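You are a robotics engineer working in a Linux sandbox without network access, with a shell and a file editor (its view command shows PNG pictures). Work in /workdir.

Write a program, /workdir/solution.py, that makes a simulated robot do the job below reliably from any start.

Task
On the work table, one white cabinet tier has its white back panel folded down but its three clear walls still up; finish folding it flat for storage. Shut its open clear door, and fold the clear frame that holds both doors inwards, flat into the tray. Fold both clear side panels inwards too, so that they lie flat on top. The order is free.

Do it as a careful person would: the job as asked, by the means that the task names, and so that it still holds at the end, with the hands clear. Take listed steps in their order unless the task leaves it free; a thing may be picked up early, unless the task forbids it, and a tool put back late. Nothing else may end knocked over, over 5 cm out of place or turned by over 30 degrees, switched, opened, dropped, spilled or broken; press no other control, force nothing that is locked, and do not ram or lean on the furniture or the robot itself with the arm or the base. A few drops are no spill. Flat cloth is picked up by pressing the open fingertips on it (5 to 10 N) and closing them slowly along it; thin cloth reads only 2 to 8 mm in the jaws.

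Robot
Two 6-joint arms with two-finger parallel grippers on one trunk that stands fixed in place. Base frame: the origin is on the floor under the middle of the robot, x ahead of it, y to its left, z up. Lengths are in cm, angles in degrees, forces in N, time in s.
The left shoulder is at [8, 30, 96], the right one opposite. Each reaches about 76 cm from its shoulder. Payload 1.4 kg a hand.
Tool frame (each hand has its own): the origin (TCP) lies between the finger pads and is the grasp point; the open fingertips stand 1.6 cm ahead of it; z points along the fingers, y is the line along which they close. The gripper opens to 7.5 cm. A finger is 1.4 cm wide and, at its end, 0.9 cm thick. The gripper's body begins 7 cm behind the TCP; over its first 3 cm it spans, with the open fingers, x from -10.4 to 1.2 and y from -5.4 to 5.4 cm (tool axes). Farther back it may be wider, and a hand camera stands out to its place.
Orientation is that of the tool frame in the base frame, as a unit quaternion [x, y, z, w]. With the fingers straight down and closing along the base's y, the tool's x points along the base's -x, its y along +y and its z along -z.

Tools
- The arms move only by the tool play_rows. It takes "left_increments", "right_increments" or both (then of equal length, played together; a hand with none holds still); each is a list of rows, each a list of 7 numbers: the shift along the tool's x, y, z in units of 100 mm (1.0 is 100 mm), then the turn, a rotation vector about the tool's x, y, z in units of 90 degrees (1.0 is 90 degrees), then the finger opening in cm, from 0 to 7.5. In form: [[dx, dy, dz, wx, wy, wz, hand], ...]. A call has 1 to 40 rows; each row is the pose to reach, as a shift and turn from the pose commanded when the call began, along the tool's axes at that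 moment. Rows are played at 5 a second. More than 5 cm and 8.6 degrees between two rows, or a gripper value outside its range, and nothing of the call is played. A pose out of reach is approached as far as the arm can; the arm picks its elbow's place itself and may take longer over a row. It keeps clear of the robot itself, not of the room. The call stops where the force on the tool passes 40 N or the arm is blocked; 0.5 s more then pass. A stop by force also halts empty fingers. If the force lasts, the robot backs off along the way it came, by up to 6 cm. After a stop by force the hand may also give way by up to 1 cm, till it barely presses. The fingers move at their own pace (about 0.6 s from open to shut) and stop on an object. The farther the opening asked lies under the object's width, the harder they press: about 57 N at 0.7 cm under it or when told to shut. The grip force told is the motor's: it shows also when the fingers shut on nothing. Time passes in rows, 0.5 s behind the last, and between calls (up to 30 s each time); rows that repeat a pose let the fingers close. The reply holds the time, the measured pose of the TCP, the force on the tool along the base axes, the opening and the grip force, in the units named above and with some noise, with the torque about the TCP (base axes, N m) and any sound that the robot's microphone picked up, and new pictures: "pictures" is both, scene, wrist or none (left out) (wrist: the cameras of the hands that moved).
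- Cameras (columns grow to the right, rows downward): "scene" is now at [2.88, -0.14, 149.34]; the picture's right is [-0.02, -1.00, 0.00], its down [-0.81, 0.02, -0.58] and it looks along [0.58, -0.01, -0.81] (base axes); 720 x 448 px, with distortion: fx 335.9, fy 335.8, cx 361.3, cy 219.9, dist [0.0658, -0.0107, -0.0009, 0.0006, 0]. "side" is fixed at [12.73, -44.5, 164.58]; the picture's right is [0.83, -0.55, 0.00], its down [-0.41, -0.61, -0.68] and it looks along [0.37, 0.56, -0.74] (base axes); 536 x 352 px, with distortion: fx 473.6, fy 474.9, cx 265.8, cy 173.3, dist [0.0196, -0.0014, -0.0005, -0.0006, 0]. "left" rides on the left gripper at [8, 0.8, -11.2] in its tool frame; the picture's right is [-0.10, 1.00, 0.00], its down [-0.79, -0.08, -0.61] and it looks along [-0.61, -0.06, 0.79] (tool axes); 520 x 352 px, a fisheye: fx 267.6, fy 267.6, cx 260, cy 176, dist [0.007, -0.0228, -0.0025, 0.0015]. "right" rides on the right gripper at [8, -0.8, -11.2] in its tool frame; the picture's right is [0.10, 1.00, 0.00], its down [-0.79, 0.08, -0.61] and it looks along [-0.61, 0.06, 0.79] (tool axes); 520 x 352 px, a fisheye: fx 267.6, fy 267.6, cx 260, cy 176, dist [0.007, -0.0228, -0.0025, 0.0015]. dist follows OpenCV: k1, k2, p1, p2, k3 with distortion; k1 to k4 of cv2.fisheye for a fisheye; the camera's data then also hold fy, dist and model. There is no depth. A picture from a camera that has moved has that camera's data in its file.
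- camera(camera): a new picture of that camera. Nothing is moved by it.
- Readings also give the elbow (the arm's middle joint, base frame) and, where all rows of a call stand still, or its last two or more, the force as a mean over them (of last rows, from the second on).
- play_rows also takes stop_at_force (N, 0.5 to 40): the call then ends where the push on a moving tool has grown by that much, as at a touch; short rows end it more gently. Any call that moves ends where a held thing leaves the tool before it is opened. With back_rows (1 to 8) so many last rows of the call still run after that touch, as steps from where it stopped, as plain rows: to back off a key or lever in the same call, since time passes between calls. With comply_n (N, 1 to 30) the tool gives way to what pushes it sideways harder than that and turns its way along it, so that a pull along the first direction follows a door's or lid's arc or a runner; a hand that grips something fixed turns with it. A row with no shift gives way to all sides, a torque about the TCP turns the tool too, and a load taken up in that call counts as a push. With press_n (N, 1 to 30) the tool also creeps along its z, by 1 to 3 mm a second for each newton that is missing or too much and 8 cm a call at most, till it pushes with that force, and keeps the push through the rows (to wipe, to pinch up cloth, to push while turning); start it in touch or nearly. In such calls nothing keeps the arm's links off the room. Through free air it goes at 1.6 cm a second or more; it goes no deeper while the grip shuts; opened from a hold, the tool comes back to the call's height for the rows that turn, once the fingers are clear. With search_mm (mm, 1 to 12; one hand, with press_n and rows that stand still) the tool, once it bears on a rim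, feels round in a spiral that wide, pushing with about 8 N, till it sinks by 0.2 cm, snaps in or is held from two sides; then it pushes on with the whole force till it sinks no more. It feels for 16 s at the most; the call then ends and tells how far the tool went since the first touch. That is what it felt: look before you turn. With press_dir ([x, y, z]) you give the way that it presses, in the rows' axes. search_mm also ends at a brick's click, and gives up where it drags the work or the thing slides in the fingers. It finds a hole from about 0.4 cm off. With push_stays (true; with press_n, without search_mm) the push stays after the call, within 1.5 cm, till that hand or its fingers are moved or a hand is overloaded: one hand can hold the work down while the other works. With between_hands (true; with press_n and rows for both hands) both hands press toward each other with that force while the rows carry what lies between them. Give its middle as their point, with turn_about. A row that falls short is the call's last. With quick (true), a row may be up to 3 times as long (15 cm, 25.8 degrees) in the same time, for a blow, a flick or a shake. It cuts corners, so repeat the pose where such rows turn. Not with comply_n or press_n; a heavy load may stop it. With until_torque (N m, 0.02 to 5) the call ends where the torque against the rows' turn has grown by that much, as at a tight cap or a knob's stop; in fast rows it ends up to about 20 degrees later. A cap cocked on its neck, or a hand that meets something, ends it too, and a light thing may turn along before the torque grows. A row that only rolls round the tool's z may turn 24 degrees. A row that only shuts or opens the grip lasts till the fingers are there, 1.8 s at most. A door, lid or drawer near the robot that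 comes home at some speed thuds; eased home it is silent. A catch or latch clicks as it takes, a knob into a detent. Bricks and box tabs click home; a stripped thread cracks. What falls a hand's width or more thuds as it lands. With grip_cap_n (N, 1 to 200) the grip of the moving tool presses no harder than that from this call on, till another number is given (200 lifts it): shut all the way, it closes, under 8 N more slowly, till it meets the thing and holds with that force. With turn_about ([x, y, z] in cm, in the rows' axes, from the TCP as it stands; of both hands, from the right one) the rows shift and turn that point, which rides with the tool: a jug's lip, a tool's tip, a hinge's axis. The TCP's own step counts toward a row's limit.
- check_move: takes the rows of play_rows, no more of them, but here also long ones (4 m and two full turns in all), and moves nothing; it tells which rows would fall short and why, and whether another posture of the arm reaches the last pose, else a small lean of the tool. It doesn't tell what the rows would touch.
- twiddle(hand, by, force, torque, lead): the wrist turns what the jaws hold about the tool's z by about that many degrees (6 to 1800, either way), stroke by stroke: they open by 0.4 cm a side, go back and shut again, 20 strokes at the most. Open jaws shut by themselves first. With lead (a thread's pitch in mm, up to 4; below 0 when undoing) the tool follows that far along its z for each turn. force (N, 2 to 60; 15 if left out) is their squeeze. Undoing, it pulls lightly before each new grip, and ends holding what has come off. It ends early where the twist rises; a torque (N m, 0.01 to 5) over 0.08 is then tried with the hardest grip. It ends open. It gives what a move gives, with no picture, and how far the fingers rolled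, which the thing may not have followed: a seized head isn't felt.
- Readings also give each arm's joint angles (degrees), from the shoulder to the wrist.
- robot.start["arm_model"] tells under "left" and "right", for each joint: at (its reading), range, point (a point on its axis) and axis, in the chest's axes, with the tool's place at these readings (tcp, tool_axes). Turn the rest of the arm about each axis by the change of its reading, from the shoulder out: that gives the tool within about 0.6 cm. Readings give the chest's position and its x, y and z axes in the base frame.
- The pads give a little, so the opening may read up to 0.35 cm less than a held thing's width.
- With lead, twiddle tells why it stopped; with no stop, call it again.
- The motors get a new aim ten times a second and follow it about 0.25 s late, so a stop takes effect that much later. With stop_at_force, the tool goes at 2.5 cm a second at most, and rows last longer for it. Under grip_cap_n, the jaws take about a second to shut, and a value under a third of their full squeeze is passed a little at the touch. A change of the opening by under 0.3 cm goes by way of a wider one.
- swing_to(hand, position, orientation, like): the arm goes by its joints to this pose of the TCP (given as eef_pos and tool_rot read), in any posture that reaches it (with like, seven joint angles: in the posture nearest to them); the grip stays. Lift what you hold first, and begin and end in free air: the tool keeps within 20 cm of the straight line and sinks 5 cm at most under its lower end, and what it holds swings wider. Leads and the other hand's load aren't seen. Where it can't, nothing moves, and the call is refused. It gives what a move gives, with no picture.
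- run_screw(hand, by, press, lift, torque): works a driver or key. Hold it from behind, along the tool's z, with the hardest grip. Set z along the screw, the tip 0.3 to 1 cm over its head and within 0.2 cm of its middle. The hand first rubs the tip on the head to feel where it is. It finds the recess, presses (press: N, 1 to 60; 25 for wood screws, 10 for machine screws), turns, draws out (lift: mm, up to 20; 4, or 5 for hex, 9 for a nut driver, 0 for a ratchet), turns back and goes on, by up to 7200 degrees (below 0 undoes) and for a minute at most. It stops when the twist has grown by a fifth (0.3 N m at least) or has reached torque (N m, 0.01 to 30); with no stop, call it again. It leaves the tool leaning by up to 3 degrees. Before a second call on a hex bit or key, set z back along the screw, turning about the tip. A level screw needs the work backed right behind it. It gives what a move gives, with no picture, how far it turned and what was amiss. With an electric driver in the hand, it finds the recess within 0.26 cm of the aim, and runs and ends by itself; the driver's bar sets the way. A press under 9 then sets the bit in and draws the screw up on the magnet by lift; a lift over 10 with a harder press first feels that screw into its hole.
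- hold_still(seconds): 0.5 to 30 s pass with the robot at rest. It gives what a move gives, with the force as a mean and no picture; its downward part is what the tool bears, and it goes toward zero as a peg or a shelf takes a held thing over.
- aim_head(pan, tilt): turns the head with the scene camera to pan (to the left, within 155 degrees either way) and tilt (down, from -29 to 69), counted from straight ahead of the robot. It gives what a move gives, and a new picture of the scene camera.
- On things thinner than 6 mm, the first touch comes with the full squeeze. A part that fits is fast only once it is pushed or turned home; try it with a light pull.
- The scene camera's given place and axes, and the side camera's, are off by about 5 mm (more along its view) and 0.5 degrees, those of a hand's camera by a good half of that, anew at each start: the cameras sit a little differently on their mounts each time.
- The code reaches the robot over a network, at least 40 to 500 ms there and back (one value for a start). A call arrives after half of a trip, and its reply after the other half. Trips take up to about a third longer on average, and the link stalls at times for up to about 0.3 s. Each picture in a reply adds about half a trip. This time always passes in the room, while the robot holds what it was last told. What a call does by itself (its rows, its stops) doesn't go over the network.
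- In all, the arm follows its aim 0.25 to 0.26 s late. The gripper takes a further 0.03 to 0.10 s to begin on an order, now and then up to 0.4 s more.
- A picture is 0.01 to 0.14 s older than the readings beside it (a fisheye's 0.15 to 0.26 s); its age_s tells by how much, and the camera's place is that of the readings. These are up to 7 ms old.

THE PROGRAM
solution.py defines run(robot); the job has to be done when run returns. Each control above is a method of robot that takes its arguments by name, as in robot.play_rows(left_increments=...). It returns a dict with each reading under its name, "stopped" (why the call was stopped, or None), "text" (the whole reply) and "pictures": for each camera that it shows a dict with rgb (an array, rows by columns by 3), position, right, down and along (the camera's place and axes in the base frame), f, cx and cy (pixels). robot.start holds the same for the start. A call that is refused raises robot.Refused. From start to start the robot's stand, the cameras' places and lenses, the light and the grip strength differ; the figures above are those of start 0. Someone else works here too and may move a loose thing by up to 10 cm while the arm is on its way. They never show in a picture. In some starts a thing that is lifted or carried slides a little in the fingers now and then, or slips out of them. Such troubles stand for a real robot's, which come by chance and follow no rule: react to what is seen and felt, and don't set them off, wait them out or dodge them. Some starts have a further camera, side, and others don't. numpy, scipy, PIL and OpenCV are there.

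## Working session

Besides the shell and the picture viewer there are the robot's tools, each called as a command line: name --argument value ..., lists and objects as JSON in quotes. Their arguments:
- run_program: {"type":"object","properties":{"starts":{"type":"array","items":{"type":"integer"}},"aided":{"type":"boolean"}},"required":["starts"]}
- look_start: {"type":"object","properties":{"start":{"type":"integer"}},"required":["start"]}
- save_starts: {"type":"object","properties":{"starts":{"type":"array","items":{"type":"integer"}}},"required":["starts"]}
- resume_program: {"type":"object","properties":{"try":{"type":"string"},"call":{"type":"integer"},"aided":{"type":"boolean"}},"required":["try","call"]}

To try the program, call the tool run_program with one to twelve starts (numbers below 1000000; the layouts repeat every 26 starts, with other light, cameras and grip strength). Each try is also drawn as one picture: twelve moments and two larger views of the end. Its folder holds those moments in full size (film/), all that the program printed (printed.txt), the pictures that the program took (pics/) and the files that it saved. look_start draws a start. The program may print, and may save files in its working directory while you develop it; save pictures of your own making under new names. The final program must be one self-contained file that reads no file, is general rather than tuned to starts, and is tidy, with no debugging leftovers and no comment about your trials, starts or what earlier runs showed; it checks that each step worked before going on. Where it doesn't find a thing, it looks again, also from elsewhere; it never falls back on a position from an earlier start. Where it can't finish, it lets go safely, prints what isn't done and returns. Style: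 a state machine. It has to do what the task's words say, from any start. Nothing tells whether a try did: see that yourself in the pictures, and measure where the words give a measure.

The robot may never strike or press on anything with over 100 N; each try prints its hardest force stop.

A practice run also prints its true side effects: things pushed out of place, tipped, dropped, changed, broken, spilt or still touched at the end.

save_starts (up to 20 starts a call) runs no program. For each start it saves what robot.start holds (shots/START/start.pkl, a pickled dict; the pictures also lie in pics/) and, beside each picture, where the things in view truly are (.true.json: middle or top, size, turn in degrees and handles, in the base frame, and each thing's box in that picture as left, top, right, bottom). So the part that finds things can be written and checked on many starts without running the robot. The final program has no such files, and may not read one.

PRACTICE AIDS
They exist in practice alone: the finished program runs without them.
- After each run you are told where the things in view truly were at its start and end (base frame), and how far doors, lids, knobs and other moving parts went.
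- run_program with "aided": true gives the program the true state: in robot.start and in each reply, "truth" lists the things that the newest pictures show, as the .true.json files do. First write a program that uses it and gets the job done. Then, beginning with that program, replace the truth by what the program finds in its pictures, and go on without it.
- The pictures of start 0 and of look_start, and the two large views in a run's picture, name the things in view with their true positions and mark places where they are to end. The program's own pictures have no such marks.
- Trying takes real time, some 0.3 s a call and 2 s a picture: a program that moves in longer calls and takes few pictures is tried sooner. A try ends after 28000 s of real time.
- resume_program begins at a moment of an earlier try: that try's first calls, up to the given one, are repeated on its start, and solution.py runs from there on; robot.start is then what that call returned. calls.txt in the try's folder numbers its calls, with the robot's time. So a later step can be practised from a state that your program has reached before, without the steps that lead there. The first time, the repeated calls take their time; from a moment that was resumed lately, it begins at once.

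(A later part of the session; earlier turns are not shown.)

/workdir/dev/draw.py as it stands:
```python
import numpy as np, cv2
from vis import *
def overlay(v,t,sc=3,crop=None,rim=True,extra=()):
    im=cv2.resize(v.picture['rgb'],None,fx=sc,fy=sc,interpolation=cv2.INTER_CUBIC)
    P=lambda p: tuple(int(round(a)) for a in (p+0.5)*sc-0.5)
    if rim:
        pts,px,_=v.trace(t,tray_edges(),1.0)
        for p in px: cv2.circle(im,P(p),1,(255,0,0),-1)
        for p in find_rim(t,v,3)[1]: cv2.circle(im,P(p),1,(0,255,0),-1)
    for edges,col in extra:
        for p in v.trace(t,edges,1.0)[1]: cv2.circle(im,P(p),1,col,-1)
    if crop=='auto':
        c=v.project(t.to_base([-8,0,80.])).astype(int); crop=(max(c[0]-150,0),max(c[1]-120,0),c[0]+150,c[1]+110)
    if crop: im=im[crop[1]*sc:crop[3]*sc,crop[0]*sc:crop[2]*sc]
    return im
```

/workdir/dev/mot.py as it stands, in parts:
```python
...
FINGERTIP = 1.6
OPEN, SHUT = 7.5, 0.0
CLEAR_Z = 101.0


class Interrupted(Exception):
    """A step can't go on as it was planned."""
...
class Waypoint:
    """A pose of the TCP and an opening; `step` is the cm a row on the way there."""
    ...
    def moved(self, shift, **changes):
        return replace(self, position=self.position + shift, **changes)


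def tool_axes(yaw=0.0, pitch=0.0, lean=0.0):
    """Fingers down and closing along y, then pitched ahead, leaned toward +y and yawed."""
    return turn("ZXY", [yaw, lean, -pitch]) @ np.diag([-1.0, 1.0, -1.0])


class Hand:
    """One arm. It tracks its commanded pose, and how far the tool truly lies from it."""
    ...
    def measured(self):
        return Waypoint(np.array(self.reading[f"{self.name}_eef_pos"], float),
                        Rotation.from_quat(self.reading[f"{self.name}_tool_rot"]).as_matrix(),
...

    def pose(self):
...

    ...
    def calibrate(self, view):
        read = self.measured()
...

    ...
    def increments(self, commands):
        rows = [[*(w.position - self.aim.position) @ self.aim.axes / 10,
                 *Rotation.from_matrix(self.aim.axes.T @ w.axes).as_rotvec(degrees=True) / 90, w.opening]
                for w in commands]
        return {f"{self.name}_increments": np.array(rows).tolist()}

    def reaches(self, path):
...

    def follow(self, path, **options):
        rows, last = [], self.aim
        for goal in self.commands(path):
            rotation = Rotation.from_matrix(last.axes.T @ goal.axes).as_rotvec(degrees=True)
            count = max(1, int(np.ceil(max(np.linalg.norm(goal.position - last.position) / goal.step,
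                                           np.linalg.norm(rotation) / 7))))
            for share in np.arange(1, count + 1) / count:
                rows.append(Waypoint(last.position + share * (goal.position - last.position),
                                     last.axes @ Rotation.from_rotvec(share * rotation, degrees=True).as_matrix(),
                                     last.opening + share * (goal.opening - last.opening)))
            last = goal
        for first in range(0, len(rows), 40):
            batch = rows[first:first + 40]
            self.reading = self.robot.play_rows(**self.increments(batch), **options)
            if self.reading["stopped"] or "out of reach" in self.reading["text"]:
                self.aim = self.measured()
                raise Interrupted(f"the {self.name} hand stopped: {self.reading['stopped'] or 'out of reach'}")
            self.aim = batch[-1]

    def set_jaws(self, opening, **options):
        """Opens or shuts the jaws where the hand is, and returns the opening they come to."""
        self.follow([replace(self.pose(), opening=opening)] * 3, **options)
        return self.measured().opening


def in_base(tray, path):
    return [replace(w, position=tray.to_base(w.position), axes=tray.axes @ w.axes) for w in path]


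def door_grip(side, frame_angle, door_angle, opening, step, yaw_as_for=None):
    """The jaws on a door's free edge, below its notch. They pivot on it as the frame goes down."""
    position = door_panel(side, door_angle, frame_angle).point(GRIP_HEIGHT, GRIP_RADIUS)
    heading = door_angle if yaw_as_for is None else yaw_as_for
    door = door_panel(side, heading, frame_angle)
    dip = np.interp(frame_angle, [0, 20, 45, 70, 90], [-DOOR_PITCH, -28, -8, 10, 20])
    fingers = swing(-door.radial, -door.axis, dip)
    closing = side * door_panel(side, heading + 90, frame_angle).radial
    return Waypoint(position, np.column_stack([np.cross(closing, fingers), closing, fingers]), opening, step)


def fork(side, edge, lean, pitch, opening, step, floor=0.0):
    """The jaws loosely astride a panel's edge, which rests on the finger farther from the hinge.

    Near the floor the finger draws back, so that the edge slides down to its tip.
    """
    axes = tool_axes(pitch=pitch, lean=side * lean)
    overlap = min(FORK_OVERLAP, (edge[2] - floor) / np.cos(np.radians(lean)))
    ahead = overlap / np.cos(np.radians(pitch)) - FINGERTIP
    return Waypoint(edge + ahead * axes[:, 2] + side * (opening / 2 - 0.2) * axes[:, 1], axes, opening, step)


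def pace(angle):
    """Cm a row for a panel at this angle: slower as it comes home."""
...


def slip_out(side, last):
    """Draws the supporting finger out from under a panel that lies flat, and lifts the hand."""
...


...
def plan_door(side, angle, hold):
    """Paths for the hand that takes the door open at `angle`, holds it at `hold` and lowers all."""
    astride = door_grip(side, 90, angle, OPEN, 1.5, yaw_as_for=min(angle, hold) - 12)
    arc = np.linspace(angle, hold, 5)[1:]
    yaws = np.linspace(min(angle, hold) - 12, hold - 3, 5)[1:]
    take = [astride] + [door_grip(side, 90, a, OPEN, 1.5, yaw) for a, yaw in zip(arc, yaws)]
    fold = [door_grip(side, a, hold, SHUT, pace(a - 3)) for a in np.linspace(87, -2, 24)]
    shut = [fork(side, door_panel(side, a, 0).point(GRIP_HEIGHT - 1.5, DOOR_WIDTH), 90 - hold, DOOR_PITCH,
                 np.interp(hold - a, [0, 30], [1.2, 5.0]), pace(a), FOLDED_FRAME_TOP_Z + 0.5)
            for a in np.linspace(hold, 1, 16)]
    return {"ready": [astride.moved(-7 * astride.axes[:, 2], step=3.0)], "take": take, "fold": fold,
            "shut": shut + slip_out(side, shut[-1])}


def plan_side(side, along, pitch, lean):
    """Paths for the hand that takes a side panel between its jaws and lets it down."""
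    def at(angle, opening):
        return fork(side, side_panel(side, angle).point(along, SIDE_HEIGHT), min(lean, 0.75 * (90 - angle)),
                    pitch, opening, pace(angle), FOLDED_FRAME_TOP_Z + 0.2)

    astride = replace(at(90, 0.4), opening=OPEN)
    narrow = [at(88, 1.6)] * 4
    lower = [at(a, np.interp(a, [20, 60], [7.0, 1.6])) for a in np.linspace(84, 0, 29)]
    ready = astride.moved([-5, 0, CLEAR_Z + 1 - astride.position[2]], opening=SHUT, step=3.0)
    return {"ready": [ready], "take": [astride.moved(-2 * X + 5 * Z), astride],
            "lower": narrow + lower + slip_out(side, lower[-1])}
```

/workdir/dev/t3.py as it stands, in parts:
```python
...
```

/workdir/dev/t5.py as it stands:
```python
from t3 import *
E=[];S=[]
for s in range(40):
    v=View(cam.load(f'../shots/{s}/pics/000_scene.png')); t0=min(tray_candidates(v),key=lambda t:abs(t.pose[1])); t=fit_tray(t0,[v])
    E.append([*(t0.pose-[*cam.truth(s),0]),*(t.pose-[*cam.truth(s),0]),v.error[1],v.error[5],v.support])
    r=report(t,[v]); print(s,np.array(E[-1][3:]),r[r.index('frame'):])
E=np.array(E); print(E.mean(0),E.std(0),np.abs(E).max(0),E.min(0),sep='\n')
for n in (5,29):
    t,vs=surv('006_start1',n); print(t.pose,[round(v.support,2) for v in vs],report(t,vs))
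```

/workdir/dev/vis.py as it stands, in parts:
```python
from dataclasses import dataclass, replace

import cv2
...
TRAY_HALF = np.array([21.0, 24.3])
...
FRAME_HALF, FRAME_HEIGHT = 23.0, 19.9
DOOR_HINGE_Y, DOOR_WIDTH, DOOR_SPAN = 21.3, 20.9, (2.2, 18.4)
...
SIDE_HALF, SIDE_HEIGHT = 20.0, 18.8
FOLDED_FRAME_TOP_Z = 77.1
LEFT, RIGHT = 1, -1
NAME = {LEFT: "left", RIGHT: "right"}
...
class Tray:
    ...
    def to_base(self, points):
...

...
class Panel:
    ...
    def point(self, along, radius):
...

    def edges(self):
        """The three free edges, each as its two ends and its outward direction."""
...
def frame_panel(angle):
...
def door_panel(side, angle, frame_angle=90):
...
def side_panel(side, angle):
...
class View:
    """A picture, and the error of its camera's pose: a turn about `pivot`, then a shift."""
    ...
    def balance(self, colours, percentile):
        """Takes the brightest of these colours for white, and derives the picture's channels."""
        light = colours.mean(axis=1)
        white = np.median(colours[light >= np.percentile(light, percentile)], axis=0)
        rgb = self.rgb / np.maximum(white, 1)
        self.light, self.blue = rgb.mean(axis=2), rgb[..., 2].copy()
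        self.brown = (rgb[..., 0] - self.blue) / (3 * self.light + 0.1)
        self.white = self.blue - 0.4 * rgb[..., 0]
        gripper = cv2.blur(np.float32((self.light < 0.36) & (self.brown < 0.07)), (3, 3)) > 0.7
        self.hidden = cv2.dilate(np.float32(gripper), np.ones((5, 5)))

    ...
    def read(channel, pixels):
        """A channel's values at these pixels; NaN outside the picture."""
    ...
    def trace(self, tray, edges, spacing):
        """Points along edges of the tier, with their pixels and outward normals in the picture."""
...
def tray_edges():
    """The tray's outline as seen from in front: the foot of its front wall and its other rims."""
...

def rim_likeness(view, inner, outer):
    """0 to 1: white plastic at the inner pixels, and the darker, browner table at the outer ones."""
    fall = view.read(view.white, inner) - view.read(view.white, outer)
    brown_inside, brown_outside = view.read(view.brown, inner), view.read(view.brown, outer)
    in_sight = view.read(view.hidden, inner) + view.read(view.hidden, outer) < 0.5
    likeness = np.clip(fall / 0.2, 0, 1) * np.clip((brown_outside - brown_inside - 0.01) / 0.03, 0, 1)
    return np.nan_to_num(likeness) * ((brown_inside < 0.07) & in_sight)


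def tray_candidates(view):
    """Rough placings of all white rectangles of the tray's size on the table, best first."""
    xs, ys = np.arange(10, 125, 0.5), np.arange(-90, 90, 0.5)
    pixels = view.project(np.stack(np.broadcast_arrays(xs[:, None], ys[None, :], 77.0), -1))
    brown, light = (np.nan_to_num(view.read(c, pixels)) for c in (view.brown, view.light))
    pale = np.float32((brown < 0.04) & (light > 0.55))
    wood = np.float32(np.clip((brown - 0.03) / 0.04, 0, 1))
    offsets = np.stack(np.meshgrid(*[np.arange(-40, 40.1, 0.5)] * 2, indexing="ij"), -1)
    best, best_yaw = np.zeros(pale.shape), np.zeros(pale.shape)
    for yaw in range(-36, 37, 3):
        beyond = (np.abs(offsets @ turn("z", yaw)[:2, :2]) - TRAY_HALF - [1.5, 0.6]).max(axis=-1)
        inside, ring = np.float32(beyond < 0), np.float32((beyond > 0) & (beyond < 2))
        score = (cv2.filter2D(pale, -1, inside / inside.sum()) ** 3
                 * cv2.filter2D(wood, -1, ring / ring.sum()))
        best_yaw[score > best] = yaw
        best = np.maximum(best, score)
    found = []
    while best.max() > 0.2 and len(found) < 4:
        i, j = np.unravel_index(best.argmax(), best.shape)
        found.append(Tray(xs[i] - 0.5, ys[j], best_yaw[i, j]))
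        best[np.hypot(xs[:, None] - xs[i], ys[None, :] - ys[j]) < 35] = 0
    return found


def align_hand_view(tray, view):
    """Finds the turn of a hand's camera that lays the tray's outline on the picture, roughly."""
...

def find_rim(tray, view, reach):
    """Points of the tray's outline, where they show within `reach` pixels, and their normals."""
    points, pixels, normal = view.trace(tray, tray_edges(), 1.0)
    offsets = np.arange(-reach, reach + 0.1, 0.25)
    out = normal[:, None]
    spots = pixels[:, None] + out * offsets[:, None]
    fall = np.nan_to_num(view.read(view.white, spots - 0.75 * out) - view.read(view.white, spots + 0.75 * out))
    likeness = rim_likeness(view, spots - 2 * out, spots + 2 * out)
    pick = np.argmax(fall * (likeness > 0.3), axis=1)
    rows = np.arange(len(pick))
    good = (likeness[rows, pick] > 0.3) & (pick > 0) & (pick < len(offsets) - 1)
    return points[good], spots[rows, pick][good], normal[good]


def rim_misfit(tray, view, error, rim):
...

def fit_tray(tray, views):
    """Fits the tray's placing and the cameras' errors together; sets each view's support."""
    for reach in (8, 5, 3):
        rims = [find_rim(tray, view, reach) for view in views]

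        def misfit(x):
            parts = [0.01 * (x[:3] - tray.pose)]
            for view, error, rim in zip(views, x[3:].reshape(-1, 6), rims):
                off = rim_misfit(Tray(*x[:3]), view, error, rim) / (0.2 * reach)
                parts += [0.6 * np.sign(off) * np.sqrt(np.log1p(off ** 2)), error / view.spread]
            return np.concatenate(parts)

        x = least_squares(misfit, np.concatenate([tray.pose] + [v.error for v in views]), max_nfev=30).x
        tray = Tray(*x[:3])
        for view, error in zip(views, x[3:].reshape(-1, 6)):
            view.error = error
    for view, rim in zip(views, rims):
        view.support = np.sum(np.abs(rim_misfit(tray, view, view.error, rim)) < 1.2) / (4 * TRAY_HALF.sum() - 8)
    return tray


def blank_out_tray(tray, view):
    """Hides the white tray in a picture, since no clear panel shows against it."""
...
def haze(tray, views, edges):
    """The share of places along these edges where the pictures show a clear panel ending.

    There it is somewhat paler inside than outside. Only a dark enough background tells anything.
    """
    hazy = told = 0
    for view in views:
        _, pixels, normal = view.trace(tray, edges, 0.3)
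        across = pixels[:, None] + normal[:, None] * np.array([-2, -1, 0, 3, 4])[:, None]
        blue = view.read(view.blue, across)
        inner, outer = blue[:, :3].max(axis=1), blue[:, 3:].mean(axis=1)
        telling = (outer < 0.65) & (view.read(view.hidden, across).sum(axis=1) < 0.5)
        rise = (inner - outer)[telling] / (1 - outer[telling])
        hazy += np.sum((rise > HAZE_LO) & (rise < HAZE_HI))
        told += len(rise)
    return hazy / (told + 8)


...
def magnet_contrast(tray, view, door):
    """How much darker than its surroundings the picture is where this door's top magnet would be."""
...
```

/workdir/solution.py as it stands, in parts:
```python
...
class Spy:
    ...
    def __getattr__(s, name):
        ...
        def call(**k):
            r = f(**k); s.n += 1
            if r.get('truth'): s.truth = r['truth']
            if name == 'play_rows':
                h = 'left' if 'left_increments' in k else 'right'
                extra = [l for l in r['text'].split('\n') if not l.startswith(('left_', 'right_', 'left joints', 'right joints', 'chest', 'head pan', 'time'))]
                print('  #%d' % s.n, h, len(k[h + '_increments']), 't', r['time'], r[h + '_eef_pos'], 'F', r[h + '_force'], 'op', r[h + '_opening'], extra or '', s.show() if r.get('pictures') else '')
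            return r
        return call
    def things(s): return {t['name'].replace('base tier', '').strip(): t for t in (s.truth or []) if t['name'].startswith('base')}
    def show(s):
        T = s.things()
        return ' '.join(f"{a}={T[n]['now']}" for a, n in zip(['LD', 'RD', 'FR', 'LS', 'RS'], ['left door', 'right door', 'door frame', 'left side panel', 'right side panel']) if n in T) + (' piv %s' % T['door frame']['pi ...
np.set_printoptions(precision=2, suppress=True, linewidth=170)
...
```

```bash
cd /workdir/dev; python3 - <<'E'
s=open('vis.py').read()
s=s.replace("""        self.brown = (rgb[..., 0] - self.blue) / (3 * self.light + 0.1)
        self.white = self.blue - 0.4 * rgb[..., 0]
""","""        self.warm = rgb[..., 0] - self.blue
        self.brown = self.warm / (3 * self.light + 0.1)
""")
a=s.index('def rim_likeness'); b=s.index('def tray_candidates')
s=s[:a]+'''def rim_likeness(view, inner, outer):
    """0 to 1: white plastic at the inner pixels, and the browner table at the outer ones."""
    inside, outside = view.read(view.brown, inner), view.read(view.brown, outer)
    in_sight = view.read(view.hidden, inner) + view.read(view.hidden, outer) < 0.5
    return np.nan_to_num(np.clip((outside - inside) / 0.06, 0, 1)) * ((inside < 0.07) & in_sight)


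'''+s[b:]
s=s.replace("""    fall = np.nan_to_num(view.read(view.white, spots - 0.75 * out) - view.read(view.white, spots + 0.75 * out))""","""    rise = np.nan_to_num(view.read(view.warm, spots + out) - view.read(view.warm, spots - out))""").replace("np.argmax(fall * (likeness > 0.3), axis=1)","np.argmax(rise * (likeness > 0.3), axis=1)")
open('vis.py','w').write(s)
E
python3 t5.py
```

```text
0 [-0.17  0.3   0.19  0.41  0.11  0.96] frame 89 0.57 | side+1 91 0.84 | side-1 89 0.94 | mag flat 0.14 0.11 up 0.10 0.43
1 [ 0.01 -0.66  0.11  0.7  -0.38  0.95] frame 90 0.69 | side+1 90 0.97 | side-1 89 0.90 | mag flat 0.05 0.04 up 0.07 0.36
2 [0.09 0.4  0.68 0.56 0.12 0.96] frame 90 0.56 | side+1 90 0.93 | side-1 90 0.95 | mag flat 0.09 0.10 up 0.10 0.31
3 [-0.18 -0.46 -0.29 -0.48  0.48  0.96] frame 90 0.71 | side+1 91 0.89 | side-1 90 0.95 | mag flat 0.19 0.12 up 0.05 0.30
4 [ 0.6  -0.42 -0.52  0.02  0.97  0.97] frame 90 0.46 | side+1 89 0.97 | side-1 87 0.90 | mag flat 0.02 0.03 up 0.04 0.33
5 [ 0.44  1.04  0.04 -0.04 -0.01  0.96] frame 89 0.61 | side+1 90 0.91 | side-1 88 0.95 | mag flat 0.02 0.09 up 0.02 0.30
6 [0.39 0.06 0.02 0.06 0.31 0.95] frame 91 0.67 | side+1 88 0.96 | side-1 89 0.94 | mag flat 0.10 0.09 up 0.04 0.36
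7 [ 0.26  0.26  0.2  -0.43  0.86  0.96] frame 90 0.73 | side+1 90 0.96 | side-1 88 0.91 | mag flat 0.04 0.01 up 0.07 0.18
8 [-0.76 -0.63 -0.4   0.13 -0.05  0.96] frame 90 0.68 | side+1 90 0.92 | side-1 89 0.95 | mag flat 0.05 0.15 up 0.28 0.41
9 [-0.91  0.08 -0.12  0.36 -0.64  0.96] frame 91 0.57 | side+1 90 0.92 | side-1 90 0.94 | mag flat 0.12 0.11 up 0.04 0.42
10 [ 0.02  0.84  0.3   0.33 -0.29  0.94] frame 90 0.76 | side+1 90 0.97 | side-1 90 0.91 | mag flat 0.07 0.06 up 0.05 0.33
11 [-0.96  0.07 -0.44 -0.23 -0.05  0.87] frame 89 0.69 | side+1 90 0.92 | side-1 91 0.91 | mag flat 0.14 0.15 up 0.15 0.39
12 [ 0.5  -0.13  0.11 -0.28  0.16  0.98] frame 89 0.49 | side+1 90 0.97 | side-1 88 0.94 | mag flat 0.04 0.10 up 0.08 0.30
13 [-0.81 -0.34  0.03 -0.04 -0.65  0.95] frame 90 0.76 | side+1 90 0.92 | side-1 89 0.95 | mag flat 0.07 0.06 up 0.15 0.43
14 [-0.1  -0.06 -0.14 -0.42  0.81  0.95] frame 91 0.71 | side+1 90 0.97 | side-1 89 0.90 | mag flat 0.04 0.06 up 0.08 0.34
15 [ 0.08  0.67  0.07 -0.21  0.44  0.96] frame 90 0.63 | side+1 90 0.92 | side-1 90 0.93 | mag flat 0.09 0.08 up 0.08 0.30
16 [ 0.3  -0.37 -0.26  0.09  0.35  0.94] frame 91 0.70 | side+1 89 0.97 | side-1 88 0.94 | mag flat 0.04 0.03 up 0.03 0.36
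17 [ 0.48  0.27  0.01  0.4  -0.23  0.94] frame 89 0.67 | side+1 90 0.88 | side-1 89 0.94 | mag flat 0.09 0.06 up 0.09 0.36
18 [-0.12 -0.04  0.01  0.39 -0.23  0.96] frame 90 0.50 | side+1 90 0.91 | side-1 89 0.94 | mag flat 0.07 0.10 up 0.23 0.35
19 [-0.03  0.12  0.2   0.27 -0.04  0.99] frame 91 0.76 | side+1 91 0.88 | side-1 89 0.95 | mag flat 0.11 0.13 up 0.22 0.35
20 [-0.7  -0.36 -0.41  0.02 -0.22  0.96] frame 89 0.51 | side+1 90 0.90 | side-1 90 0.94 | mag flat 0.05 0.10 up 0.14 0.40
21 [-0.28  0.05 -0.22 -0.13  0.19  0.96] frame 90 0.69 | side+1 89 0.93 | side-1 90 0.94 | mag flat 0.03 0.03 up 0.05 0.37
22 [ 0.02  0.93  0.44 -0.22 -0.01  0.96] frame 90 0.54 | side+1 91 0.87 | side-1 90 0.95 | mag flat 0.14 0.16 up 0.13 0.51
23 [-1.15  0.72  0.39 -0.26 -0.    0.96] frame 89 0.63 | side+1 91 0.81 | side-1 89 0.94 | mag flat 0.08 0.13 up 0.10 0.37
24 [-0.8   0.91  0.07  0.27 -0.39  0.94] frame 89 0.71 | side+1 90 0.92 | side-1 90 0.95 | mag flat 0.08 0.04 up 0.08 0.30
25 [ 1.27 -0.73 -0.34  0.04  0.4   0.95] frame 90 0.56 | side+1 90 0.94 | side-1 90 0.93 | mag flat 0.09 0.09 up 0.08 0.42
26 [ 0.1   0.02  0.32  0.09 -0.11  0.96] frame 90 0.66 | side+1 90 0.90 | side-1 90 0.94 | mag flat 0.09 -0.02 up 0.05 0.28
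27 [0.09 0.78 0.49 0.21 0.24 0.97] frame 91 0.68 | side+1 90 0.97 | side-1 87 0.90 | mag flat 0.01 0.02 up 0.03 0.23
28 [-0.39  0.42 -0.06 -0.14  0.26  0.96] frame 90 0.53 | side+1 90 0.92 | side-1 89 0.94 | mag flat 0.01 0.01 up 0.15 0.32
29 [ 0.46  0.82 -0.13 -0.08  0.32  0.95] frame 91 0.75 | side+1 87 0.95 | side-1 89 0.94 | mag flat 0.02 0.04 up 0.05 0.27
30 [ 0.78 -0.17 -0.57  0.14  0.54  0.97] frame 91 0.53 | side+1 89 0.97 | side-1 89 0.91 | mag flat 0.03 0.12 up 0.13 0.39
31 [-0.94 -1.56 -0.69  0.28 -0.36  0.96] frame 88 0.58 | side+1 89 0.94 | side-1 89 0.94 | mag flat 0.05 0.03 up 0.03 0.24
32 [ 0.26 -1.62 -0.35 -0.12  0.09  0.94] frame 90 0.66 | side+1 91 0.88 | side-1 89 0.94 | mag flat 0.01 -0.01 up 0.07 0.45
33 [-0.15 -0.58 -0.45  0.28 -0.12  0.95] frame 91 0.39 | side+1 90 0.97 | side-1 88 0.92 | mag flat 0.04 0.15 up 0.07 0.42
34 [-0.02 -0.03 -0.13  0.59 -0.31  0.81] frame 90 0.71 | side+1 90 0.94 | side-1 90 0.93 | mag flat 0.05 0.08 up 0.08 0.30
35 [-0.54 -0.74 -0.14  0.7  -0.92  0.95] frame 87 0.59 | side+1 90 0.90 | side-1 89 0.94 | mag flat 0.07 -0.00 up 0.03 0.34
36 [-0.72  1.26  0.8  -0.22 -0.24  0.94] frame 90 0.74 | side+1 90 0.97 | side-1 89 0.91 | mag flat 0.14 0.16 up 0.14 0.38
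37 [-0.02 -0.14 -0.11  0.13  0.23  0.96] frame 89 0.62 | side+1 90 0.92 | side-1 90 0.94 | mag flat 0.09 0.13 up 0.15 0.40
38 [-0.65  0.14 -0.17  0.19 -0.24  0.95] frame 89 0.40 | side+1 90 0.97 | side-1 91 0.91 | mag flat 0.06 0.07 up 0.09 0.33
39 [ 0.35 -0.13 -0.15  0.07 -0.01  0.95] frame 89 0.53 | side+1 90 0.91 | side-1 89 0.93 | mag flat 0.07 0.04 up 0.07 0.39
[ 0.24 -0.09 -0.07 -0.1   0.03 -0.04  0.09  0.03  0.95]
[1.15 0.82 0.47 0.54 0.63 0.33 0.3  0.4  0.03]
[2.5  2.   3.   1.27 1.62 0.8  0.7  0.97 0.99]
[-2.   -2.   -3.   -1.15 -1.62 -0.69 -0.48 -0.92  0.81]
[65.5  -5.09  0.12] [np.float64(0.98), np.float64(0.68), np.float64(0.73)] door+1  50 0.96 (2nd 0.31) | door-1  20 0.25 (2nd 0.19) | frame 91 0.87 | side+1 89 0.94 | side-1 90 0.93 | mag flat 0.01 0.02 up 0.05 0.36
[65.45 -5.13  0.37] [np.float64(0.99), np.float64(0.72), np.float64(0.74)] door+1  12 0.29 (2nd 0.20) | door-1  20 0.20 (2nd 0.14) | frame 79 0.43 | side+1 89 0.84 | side-1 89 0.96 | mag flat 0.20 0.23 up 0.12 0.11
```

```bash
cd /workdir/dev; cat e1.py | head -60; cat ../runs/003_start2/printed.txt | cut -c1-200 | head -30
```

```text
def run(robot):
    print(type(robot.start.get('truth')), [k for k in robot.start])
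    T=things(robot.start)
    F=np.array(T['door frame']['pivot']); C=F+[20.1,0,0]; C[2]=0
    L=Arm(robot,'left'); Rr=Arm(robot,'right')
    def door(a,r=17,z=90,off=0.8):
        a=np.radians(a); return C+[-20.1-r*np.sin(a)-off*np.cos(a),21.3-r*np.cos(a)+off*np.sin(a),z]
    o=ori(-25,30)
    L.go([(L.p+[-4,0,14],None)],grip=0)
    L.go([(door(72,z=102),o),(door(72),o)],pictures='both')
    for a in (50,40,30,20,10,5,0):
        L.go([(door(a),o)],step=1.5,hold=1,pictures='scene',tag=f'door{a}')
    L.go([(door(15),o)],pictures='both',tag='back')
    def fr(a,r=18,y=5,off=0.8):
        a=np.radians(a); return C+[-20.1+r*np.cos(a)-off*np.sin(a),y,76.8+r*np.sin(a)+off*np.cos(a)]
    o=ori(-25,45)
    L.go([(fr(105),o)],tag='pre')
    for a in (90,85,80,70,60,45,30,15):
        L.go([(fr(a,off=1.4),o)],step=1.5,hold=1,pictures='scene',tag=f'frame{a}')
    L.go([(fr(60),o),(C+[-22,10,104],o),(C+[-14,29,104],ori(0,35)),(C+[-14,29,95],ori(0,35))],pictures='both',tag='pre')
    def sd(a,s,r=17,x=-14,off=1.0):
        a=np.radians(a); return C+[x,s*(23.5-r*np.cos(a)+off*np.sin(a)),77.9+r*np.sin(a)+off*np.cos(a)]
    o=ori(0,35)
    for a in (90,85,80,70,60,45,30,15):
        L.go([(sd(a,1),o)],step=1.5,hold=1,pictures='scene',tag=f'side{a}')
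    L.go([(C+[-20,20,100],o),((35,30,100),o)],pictures='scene',tag='end')
<class 'list'> ['stopped', 'text', 'time', 'left_eef_pos', 'left_tool_rot', 'left_force', 'left_wrist_torque', 'left_opening', 'left_gripper_force', 'left_joint angles', 'left_elbow', 'right_eef_pos',
 left t 1.7 cmd [ 26.6  30.2 102.5] at [ 26.6  30.2 102.1] rot [0.  0.7 0.1] F [-0.2, -0.8, -3.8] op 0.02 ["left joints allow a turn about the tool's z of: [120.0, -120.0]"] 
 left t 4.4 cmd [29.  16.8 90. ] at [29.1 16.7 90.4] rot [-0.2 -0.4  0.1] F [0.0, -0.2, 1.2] op 0.02 ["left joints allow a turn about the tool's z of: [130.0, -120.0]"] left door=50.0 right door=0.0 d
door50 left t 6.6 cmd [31.9 11.  90. ] at [31.6 11.2 89.9] rot [ 0.3  0.4 -0.3] F [-2.4, 2.7, -1.1] op 0.02 ["left joints allow a turn about the tool's z of: [130.0, -110.0]"] left door=40.4 right doo
door40 left t 8.1 cmd [33.9  8.8 90. ] at [33.6  9.  90. ] rot [-0.   0.1 -0.4] F [-2.8, 2.7, -0.8] op 0.02 ["left joints allow a turn about the tool's z of: [130.0, -110.0]"] left door=30.7 right doo
door30 left t 9.5 cmd [36.2  7.  90. ] at [36.1  7.  90.1] rot [-0.3 -0.3 -0.4] F [-3.0, 3.4, -0.2] op 0.02 ["left joints allow a turn about the tool's z of: [130.0, -110.0]"] left door=19.9 right doo
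door20 left t 10.9 cmd [38.8  5.6 90. ] at [38.7  5.4 90.2] rot [-0.4 -0.4  0.1] F [-3.3, 2.6, -1.4] op 0.02 ["left joints allow a turn about the tool's z of: [130.0, -110.0]"] left door=9.4 right doo
door10 left t 12.4 cmd [41.7  4.7 90. ] at [41.3  4.8 90.4] rot [-0.1 -0.3 -0. ] F [-5.4, 2.2, 0.7] op 0.02 ["left joints allow a turn about the tool's z of: [130.0, -110.0]", 'heard: click'] left doo
door5 left t 13.6 cmd [43.1  4.4 90. ] at [43.   4.6 90.3] rot [ 0.  -0.5  0.4] F [-5.2, 2.7, -1.0] op 0.02 ["left joints allow a turn about the tool's z of: [130.0, -110.0]"] left door=-0.0 right doo
door0 left t 14.8 cmd [44.6  4.3 90. ] at [44.5  4.3 90.2] rot [-0.1 -0.6  0.3] F [-4.6, 2.1, -2.0] op 0.02 ["left joints allow a turn about the tool's z of: [130.0, -110.0]"] left door=-0.0 right doo
back left t 16.1 cmd [40.2  5.1 90. ] at [40.2  5.1 89.8] rot [ 0.3  0.4 -0.3] F [4.8, -4.0, 0.5] op 0.02 ["left joints allow a turn about the tool's z of: [130.0, -110.0]", 'heard: thud'] left door=-
pre left t 17.7 cmd [40.  5. 94.] at [39.9  5.1 93.7] rot [0.1 0.6 0.1] F [6.0, -3.6, 0.5] op 0.02 ["left joints allow a turn about the tool's z of: [130.0, -110.0]"] 
frame90 left t 19.2 cmd [44.   5.  94.8] at [43.9  4.9 95. ] rot [-0.4 -0.4  0.4] F [-3.7, 1.7, -1.1] op 0.02 ["left joints allow a turn about the tool's z of: [130.0, -110.0]"] left door=-0.0 right d
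frame85 left t 20.7 cmd [45.6  5.  94.9] at [45.4  5.  95.1] rot [-0.4 -0.4  0.4] F [-3.6, 2.0, -0.5] op 0.02 ["left joints allow a turn about the tool's z of: [120.0, -110.0]"] left door=-0.0 right d
frame80 left t 22.2 cmd [47.1  5.  94.8] at [47.  5. 95.] rot [-0.4 -0.4  0.4] F [-3.6, 2.5, -1.5] op 0.02 ["left joints allow a turn about the tool's z of: [120.0, -110.0]"] left door=-0.0 right door
frame70 left t 23.9 cmd [50.2  5.  94.2] at [50.1  5.  94.5] rot [-0.3 -0.5  0.4] F [-3.1, 1.5, -0.7] op 0.02 ["left joints allow a turn about the tool's z of: [120.0, -110.0]"] left door=-0.0 right d
frame60 left t 25.5 cmd [53.2  5.  93.1] at [53.2  5.  93.4] rot [-0.3 -0.5  0.4] F [-4.8, 2.1, -1.1] op 0.02 ["left joints allow a turn about the tool's z of: [120.0, -110.0]"] left door=-0.0 right d
frame45 left t 27.4 cmd [57.1  5.  90.5] at [57.   4.9 90.9] rot [-0.2 -0.4  0.3] F [-6.9, 2.9, -1.6] op 0.02 ["left joints allow a turn about the tool's z of: [120.0, -120.0]"] left door=-0.0 right d
frame30 left t 29.2 cmd [60.3  5.  87. ] at [59.9  5.  87.3] rot [0.1 0.4 0.5] F [-4.6, 1.9, 0.5] op 0.02 ["left joints allow a turn about the tool's z of: [120.0, -120.0]"] left door=-0.0 right door=
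frame15 left t 31.1 cmd [62.4  5.  82.8] at [62.2  5.  83.2] rot [0.  0.2 0.4] F [-7.0, 2.3, 0.5] op 0.02 ["left joints allow a turn about the tool's z of: [120.0, -120.0]"] left door=-0.0 right door=
pre left t 36.2 cmd [51.5 29.  95. ] at [51.5 28.9 95.7] rot [-0.1 -0.6  0.1] F [3.7, -0.8, 2.5] op 0.02 ["left joints allow a turn about the tool's z of: [120.0, -120.0]"] left door=-0.0 right door=-
side90 left t 38.1 cmd [51.5 24.5 94.9] at [51.3 25.  95.2] rot [ 0.5 -0.   0.2] F [-2.9, 2.2, -0.3] op 0.02 ["left joints allow a turn about the tool's z of: [130.0, -110.0]"] left door=-0.0 right do
side85 left t 39.4 cmd [51.5 23.  94.9] at [51.3 23.9 95.1] rot [ 1.3 -0.   0.5] F [-5.0, 2.3, -1.1] op 0.02 ["left joints allow a turn about the tool's z of: [130.0, -110.0]"] left door=-0.0 right do
side80 left t 40.6 cmd [51.5 21.5 94.8] at [51.2 21.8 94.9] rot [ 0.5  0.1 -0.1] F [-4.1, 1.9, -1.0] op 0.02 ["left joints allow a turn about the tool's z of: [130.0, -110.0]"] left door=-0.0 right do
side70 left t 42.0 cmd [51.5 18.6 94.2] at [51.2 18.7 94.3] rot [-0.1  0.3 -0.4] F [-8.3, 3.9, -3.0] op 0.02 ["left joints allow a turn about the tool's z of: [130.0, -100.0]"] left door=-0.0 right do
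side60 left t 43.5 cmd [51.5 15.9 93.1] at [51.2 16.  93.3] rot [-0.   0.6 -0.4] F [-4.7, 2.8, -0.8] op 0.02 ["left joints allow a turn about the tool's z of: [140.0, -100.0]", 'heard: thud'] left doo
side45 left t 45.2 cmd [51.5 12.2 90.6] at [51.2 12.3 90.8] rot [-0.   0.6 -0.4] F [-3.8, 2.9, 0.2] op 0.02 ["left joints allow a turn about the tool's z of: [140.0, -100.0]"] left door=-0.0 right doo
side30 left t 46.8 cmd [51.5  9.3 87.3] at [51.3  9.5 87.6] rot [-0.   0.2 -0.3] F [-3.3, 3.1, 1.3] op 0.02 ["left joints allow a turn about the tool's z of: [140.0, -90.0]"] left door=-0.0 right door
side15 left t 48.5 cmd [51.5  7.3 83.3] at [51.6  7.4 84. ] rot [-0.3 -0.2 -0.2] F [-0.7, 1.8, 1.2] op 0.02 ["left joints allow a turn about the tool's z of: [150.0, -90.0]"] left door=-0.0 right door
end left t 52.0 cmd [ 35.  30. 100.] at [ 35.3  29.9 100.2] rot [ 0.  -0.5  0.3] F [4.6, -1.9, 2.6] op 0.02 ["left joints allow a turn about the tool's z of: [120.0, -120.0]"] left door=-0.0 right doo
```

```bash
cd /workdir/dev; python3 - <<'E'
s=open('vis.py').read()
s=s.replace('''def fit_tray(tray, views):''','''def rim_support(tray, view, edges):
    """The share of these edges of the tray that the picture shows just where they should be."""
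    misfit = rim_misfit(tray, view, view.error, find_rim(tray, view, 3, edges))
    return np.sum(np.abs(misfit) < 1.3) / len(view.trace(tray, edges, 1.0)[0])


def fit_tray(tray, views):''')
s=s.replace('''    for view, rim in zip(views, rims):
        view.support = np.sum(np.abs(rim_misfit(tray, view, view.error, rim)) < 1.2) / (4 * TRAY_HALF.sum() - 8)
''','''    for view in views:
        view.support = rim_support(tray, view, tray_edges())
''')
s=s.replace("def find_rim(tray, view, reach):","def find_rim(tray, view, reach, edges):").replace("view.trace(tray, tray_edges(), 1.0)\n    offsets","view.trace(tray, edges, 1.0)\n    offsets").replace("find_rim(tray, view, reach) for","find_rim(tray, view, reach, tray_edges()) for")
s+='''

def standing_at(tray, views, edges_at, angles):
    """The angle at which a clear panel shows best, or None if it shows at none of these."""
    scores = np.array([haze(tray, views, edges_at(angle)) for angle in angles])
    return np.mean(angles[scores >= scores.max() - 0.04]) if scores.max() > 0.55 else None


@dataclass
class Walls:
    """The angles of the open doors and standing side panels by side, and how the frame lies."""
    open_doors: dict
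    standing_sides: dict
    frame_flat: bool


def read_walls(tray, views):
    for view in views:
        blank_out_tray(tray, view)
    doors, sides = {}, {}
    for side in (LEFT, RIGHT):
        doors[side] = standing_at(tray, views, lambda a: door_panel(side, a).edges(), np.arange(12, 131))
        sides[side] = standing_at(tray, views, lambda a: side_panel(side, a).edges(), np.arange(30, 94))
    doors, sides = ({s: a for s, a in found.items() if a is not None} for found in (doors, sides))
    flat = min(magnet_contrast(tray, views[0], door_panel(side, 0, 0)) for side in (LEFT, RIGHT)) > 0.1
    return Walls(doors, sides, flat and not doors)
'''
s=s.replace("from dataclasses import dataclass, replace\n","from collections import Counter\nfrom contextlib import suppress\nfrom dataclasses import dataclass, replace\nfrom enum import Enum, auto\n")
open('vis.py','w').write(s)
s=open('draw.py').read().replace("find_rim(t,v,3)","find_rim(t,v,3,tray_edges())"); open('draw.py','w').write(s)

s=open('mot.py').read()
s=s.replace('''def in_base(tray, path):
    return [replace(w, position=tray.to_base(w.position), axes=tray.axes @ w.axes) for w in path]
''','''def in_base(tray, plan):
    return {part: [replace(w, position=tray.to_base(w.position), axes=tray.axes @ w.axes) for w in path]
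            for part, path in plan.items()}
''')
s=s.replace('''        return self.measured().opening

''','''        return self.measured().opening

    def pinch(self):
        """Shuts the jaws lightly, and checks that a panel is between them."""
        self.set_jaws(SHUT, grip_cap_n=PINCH_N)
        self.check_hold()

    def check_hold(self):
        if not 0.15 < self.measured().opening < 1.2:
            raise Interrupted(f"the {self.name} hand holds no panel")

    def let_go(self):
        """Opens the jaws and draws the fingers back along themselves."""
        with suppress(Interrupted):
            self.set_jaws(OPEN, grip_cap_n=FULL_N)
        with suppress(Interrupted):
            self.follow([self.pose().moved(-6 * self.pose().axes[:, 2], step=1.0)])

    def park(self, yaw, pitch):
        """Takes the hand back toward the robot, then out to its side, looking at the table."""
        here = self.pose()
        home = Waypoint(PARK * [1, self.side, 1], tool_axes(-self.side * yaw, pitch), here.opening)
        if here.position[0] > PARK[0] + 7:
            with suppress(Interrupted):
                way = np.array([PARK[0] + 3, here.position[1] + 3 * self.side, PARK[2]])
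                self.follow([Waypoint(way, tool_axes(pitch=45), here.opening)])
        self.follow([home, replace(home, opening=SHUT), replace(home, opening=SHUT)])

''')
s=s.replace("CLEAR_Z = 101.0\n","PINCH_N, FULL_N = 10, 200\nCLEAR_Z = 101.0\nPARK = np.array([29.0, 33.0, 100.0])\n")
s=s.replace("np.linspace(87, -2, 24)","np.linspace(87, -3, 24)")
a=s.index('def plan_side')
s=s[:a]+'''def plan_side(side, angle, along, pitch, lean, lowest=0):
    """Paths for the hand that takes a side panel between its jaws and lets it down."""
    def at(a, opening):
        return fork(side, side_panel(side, a).point(along, SIDE_HEIGHT), min(lean, 0.75 * (90 - a)),
                    pitch, opening, pace(a), FOLDED_FRAME_TOP_Z + 0.2)

    astride = replace(at(angle, 0.4), opening=OPEN)
    lower = [at(a, np.interp(a, [20, 60], [7.0, 1.6])) for a in np.linspace(angle - 4, lowest, 29)]
    ready = astride.moved([-5, 0, CLEAR_Z + 1 - astride.position[2]], step=3.0)
    return {"ready": [ready],
            "take": [astride.moved(-2 * X + 5 * Z), astride] + [replace(at(angle - 3, 0.4), opening=2.5)] * 3,
            "lower": lower[:1] * 2 + lower + slip_out(side, lower[-1])}


def plan_door_push(side, angle, pitch):
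    """Paths for the hand that pushes a door shut with its fingertips."""
    def at(a, step):
        door = door_panel(side, a)
        tip = door.point(DOOR_SPAN[1] - 3, DOOR_WIDTH - 4) + 0.8 * door_panel(side, a + 90).radial
        axes = tool_axes(-25 * side, np.interp(a, [0, angle + 15], [45, pitch]))
        return Waypoint(tip - FINGERTIP * axes[:, 2], axes, SHUT, step)

    behind = at(angle + 15, 1.5)
    return {"ready": [behind.moved((CLEAR_Z - behind.position[2]) * Z, step=3.0)],
            "push": [behind] + [at(a, pace(a)) for a in np.linspace(angle + 10, 0, 15)] + [at(18, 1.5)]}


def plan_frame_push(side, pitch):
    """Paths for the hand that tips the frame inwards by its top bar."""
    def at(a, step):
        axes = tool_axes(-15 * side, pitch)
        tip = frame_panel(a).point(6 * side, FRAME_HEIGHT - 2) + 0.6 * frame_panel(a + 90).radial
        return Waypoint(tip - FINGERTIP * axes[:, 2], axes, SHUT, step)

    before = at(104, 1.5)
    return {"ready": [before.moved((CLEAR_Z - before.position[2]) * Z, step=3.0)],
            "push": [before] + [at(a, 0.6) for a in np.linspace(100, 55, 10)]}
'''
open('mot.py','w').write(s)
E
cat > job.py <<'E'


# ---------------------------------------------------------------- the job

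class State(Enum):
    SURVEY = auto()
    LOWER_BY_DOOR = auto()
    PUSH_DOOR = auto()
    TIP_FRAME = auto()
    LOWER_LEFT = auto()
    LOWER_RIGHT = auto()
    LET_GO = auto()
    GIVE_UP = auto()
    DONE = auto()


# Head pan and tilt, and the yaw and pitch of the parked hands.
VANTAGES = [(0, 52, 38, 25), (0, 43, 30, 35), (22, 50, 45, 30), (-22, 50, 25, 25)]
MAX_TRIES, MAX_SURVEYS = 3, 16


class Folding:
    """Every step ends in SURVEY, which checks from the pictures what is left to do."""

    def __init__(self, robot):
        self.robot = robot
        self.hands = {side: Hand(robot, side) for side in (LEFT, RIGHT)}
        self.busy_hand = self.tray = self.head_view = self.walls = None
        self.tries = Counter()

    def run(self):
        steps = {State.SURVEY: self.survey,
                 State.LOWER_BY_DOOR: self.lower_by_door,
                 State.PUSH_DOOR: self.push_door,
                 State.TIP_FRAME: self.tip_frame,
                 State.LOWER_LEFT: lambda: self.lower_side(LEFT),
                 State.LOWER_RIGHT: lambda: self.lower_side(RIGHT),
                 State.LET_GO: self.let_go,
                 State.GIVE_UP: self.give_up}
        state = State.SURVEY
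        while state is not State.DONE:
            self.tries[state] += 1
            try:
                state = steps[state]()
            except (Interrupted, self.robot.Refused) as trouble:
                print(f"{state.name}: {trouble}")
                state = State.LET_GO if self.tries[State.SURVEY] < MAX_SURVEYS else State.GIVE_UP

    def survey(self):
        self.walls = None
        for pan, tilt, yaw, pitch in VANTAGES:
            self.robot.aim_head(pan=pan, tilt=tilt)
            for hand in self.hands.values():
                hand.park(yaw, pitch)
            self.busy_hand = None
            if self.look():
                return self.next_step()
        return State.GIVE_UP

    def look_with_head(self):
        return self.robot.camera(camera="scene")["pictures"]["scene"]

    def look(self):
        """Finds the tier, corrects the hands' poses by it and reads its walls; False if it isn't seen."""
        self.robot.hold_still(seconds=0.5)
        picture = self.look_with_head()
        for rough in sorted(tray_candidates(View(picture)), key=lambda t: np.linalg.norm(t.origin)):
            head = View(picture)
            tray = fit_tray(rough, [head])
            if head.support > 0.6 and self.is_the_tier(tray, head):
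                break
        else:
            return False
        views = {side: hand.look() for side, hand in self.hands.items()}
        for view in views.values():
            align_hand_view(tray, view)
        self.tray = fit_tray(tray, [head, *views.values()])
        views = {side: view for side, view in views.items() if view.support > 0.4}
        for side, view in views.items():
            self.hands[side].calibrate(view)
        self.head_view = head
        self.walls = read_walls(self.tray, [head, *views.values()])
        return True

    def is_the_tier(self, tray, view):
        """At first the tier is the tray that has walls up; later, the one near its last place."""
        if self.tray is not None:
            return np.linalg.norm(tray.origin - self.tray.origin) < 25
        return bool(read_walls(tray, [View(view.picture)]).standing_sides)

    def next_step(self):
        if self.walls.open_doors:
            choices = [State.LOWER_BY_DOOR, State.PUSH_DOOR][len(self.walls.open_doors) - 1:]
        elif not self.walls.frame_flat:
            choices = [State.TIP_FRAME]
        elif self.walls.standing_sides:
            choices = [State.LOWER_LEFT if side == LEFT else State.LOWER_RIGHT for side in self.walls.standing_sides]
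        else:
            print("The tier is folded flat.")
            return State.DONE
        return next((state for state in choices if self.tries[state] < MAX_TRIES), State.GIVE_UP)

    def begin(self, side, plans):
        """Takes the first plan that this hand can reach and goes to its start, short of the tier."""
        hand = self.hands[side]
        plans = (in_base(self.tray, plan) for plan in plans)
        plan = next((plan for plan in plans if hand.reaches(sum(plan.values(), []))), None)
        if plan is None:
            raise Interrupted(f"out of the {hand.name} hand's reach")
        self.busy_hand = hand
        hand.follow(plan["ready"])
        view = View(self.look_with_head())
        view.error = self.head_view.error
        front, back, left, right = (rim_support(self.tray, view, [edge]) for edge in tray_edges())
        if max(front, back) < 0.5 or max(left, right) < 0.5:
            raise Interrupted("the tier has been moved")
        return hand, plan

    def lower_by_door(self):
        """Lets the frame down with its open door for a handle, then eases the door shut."""
        (side, angle), = self.walls.open_doors.items()
        hand, plan = self.begin(-side, (plan_door(side, angle, hold) for hold in (47, 40, 33)))
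        hand.follow(plan["take"], stop_at_force=20)
        hand.pinch()
        hand.follow(plan["fold"])
        hand.check_hold()
        hand.follow(plan["shut"][:1] * 2 + plan["shut"], grip_cap_n=FULL_N)
        return State.SURVEY

    def push_door(self):
        side, angle = next(iter(self.walls.open_doors.items()))
        hand, plan = self.begin(side, (plan_door_push(side, angle, pitch) for pitch in (30, 10, -5)))
        hand.follow(plan["push"], stop_at_force=20)
        return State.SURVEY

    def tip_frame(self):
        side = LEFT if self.tray.origin[1] >= 0 else RIGHT
        hand, plan = self.begin(side, (plan_frame_push(side, pitch) for pitch in (45, 60, 25)))
        hand.follow(plan["push"], stop_at_force=20)
        return State.SURVEY

    def lower_side(self, side):
        """Takes a side panel between the jaws, tips it in and lets it slide down the inner finger."""
        stances = [(-15, 40, 36), (-16, 48, 34), (-16, 50, 28), (-17, 55, 20, 55)]
        angle = min(self.walls.standing_sides[side], 90)
        hand, plan = self.begin(side, (plan_side(side, angle, *stance) for stance in stances))
        hand.follow(plan["take"], stop_at_force=20)
        hand.pinch()
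        hand.follow(plan["lower"], grip_cap_n=FULL_N)
        return State.SURVEY

    def let_go(self):
        hand, self.busy_hand = self.busy_hand, None
        if hand is not None:
            hand.let_go()
        return State.SURVEY

    def give_up(self):
        with suppress(Interrupted, self.robot.Refused):
            self.let_go()
            for hand in self.hands.values():
                hand.park(*VANTAGES[0][2:])
        if self.walls is None:
            print("Not done: the tier can't be seen, so its folding is not confirmed.")
        else:
            left_over = [f"the {NAME[side]} door is open" for side in self.walls.open_doors]
            left_over += [] if self.walls.frame_flat else ["the frame doesn't lie flat with its doors shut"]
            left_over += [f"the {NAME[side]} side panel stands" for side in self.walls.standing_sides]
            print(f"Not done: {'; '.join(left_over)}.")
        return State.DONE


def run(robot):
    Folding(robot).run()
E
cat > dbg.py <<'E'


import pickle
np.set_printoptions(precision=2, suppress=True, linewidth=170)
VERBOSE = True
class Spy:
    def __init__(s, robot):
        s.r = robot; s.start = robot.start; s.Refused = robot.Refused; s.truth = robot.start.get('truth'); s.n = 0; s.job = None
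    def __getattr__(s, name):
        f = getattr(s.r, name)
        def call(**k):
            if name == 'play_rows' and s.truth and s.job and s.job.busy_hand and getattr(s, 'peek', False): k['pictures'] = 'scene'
            r = f(**k); s.n += 1
            if r.get('truth'): s.truth = r['truth']
            if name == 'play_rows' and VERBOSE:
                h = 'left' if 'left_increments' in k else 'right'
                extra = [l for l in r['text'].split('\n') if not l.startswith(('left_', 'right_', 'left joints', 'right joints', 'chest', 'head pan', 'time'))]
                a = s.job.hands[1 if h == 'left' else -1].aim; cmd = a.position + a.axes @ np.array(k[h + '_increments'][-1][:3]) * 10
                if s.job.busy_hand or extra: print('  #%d' % s.n, h[0], len(k[h + '_increments']), 't', r['time'], r[h + '_eef_pos'], 'lag', np.round(r[h + '_eef_pos'] - cmd, 1), 'F', r[h + '_force'], 'op', r[h + '_opening'], extra or '', s.show() if r.get('pictures') else '')
            return r
        return call
    def things(s): return {t['name'].replace('base tier', '').strip(): t for t in (s.truth or []) if t['name'].startswith('base')}
    def show(s):
        T = s.things()
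        return ' '.join(f"{a}={T[n]['now']}" for a, n in zip(['LD', 'RD', 'FR', 'LS', 'RS'], ['left door', 'right door', 'door frame', 'left side panel', 'right side panel']) if n in T) + (' piv %s' % T['door frame']['pivot'][:2] if 'door frame' in T else '')

LOG = []
_read_walls = read_walls
class Dev(Folding):
    use_truth = False
    def look(self):
        global read_walls
        def rw(tray, views):
            self.views = views
            return _read_walls(tray, views)
        read_walls = rw
        ok = super().look()
        if not ok: print('look failed'); return ok
        w = self.walls; T = self.robot.things()
        print('survey', self.tray.pose, 'sup', np.array([v.support for v in self.views]), {k: round(float(a), 1) for k, a in w.open_doors.items()}, {k: round(float(a), 1) for k, a in w.standing_sides.items()}, bool(w.frame_flat), '|', self.robot.show())
        LOG.append(({n: t.get('now') for n, t in T.items()}, T['door frame']['pivot'] if T else None, [({k: x for k, x in v.picture.items() if k != 'truth'}, v.pivot if v.on_hand else None) for v in self.views]))
        pickle.dump(LOG, open('log.pkl', 'wb'))
        if self.use_truth and T: w.frame_flat = T['door frame']['now'] < 5
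        return ok
E
cat > e5.py <<'E'
def run(robot):
    robot=Spy(robot); job=Dev(robot); robot.job=job; job.use_truth=True; robot.peek=True
    follow=Hand.follow
    def fine(self,path,**o):
        if len(path)>20:
            cut=[0,len(path)-3,len(path)] if path[-1].opening==0 else [0,len(path)-5,len(path)-4,len(path)-3,len(path)-2,len(path)-1,len(path)]
            for a,b in zip(cut,cut[1:]): follow(self,path[a:b],**o)
        else: follow(self,path,**o)
    Hand.follow=fine
    job.run()
E
cd ..; cat dev/vis.py dev/mot.py dev/job.py dev/dbg.py dev/e5.py > solution.py; python3 -c "import solution"
```

```text
(no output)
```

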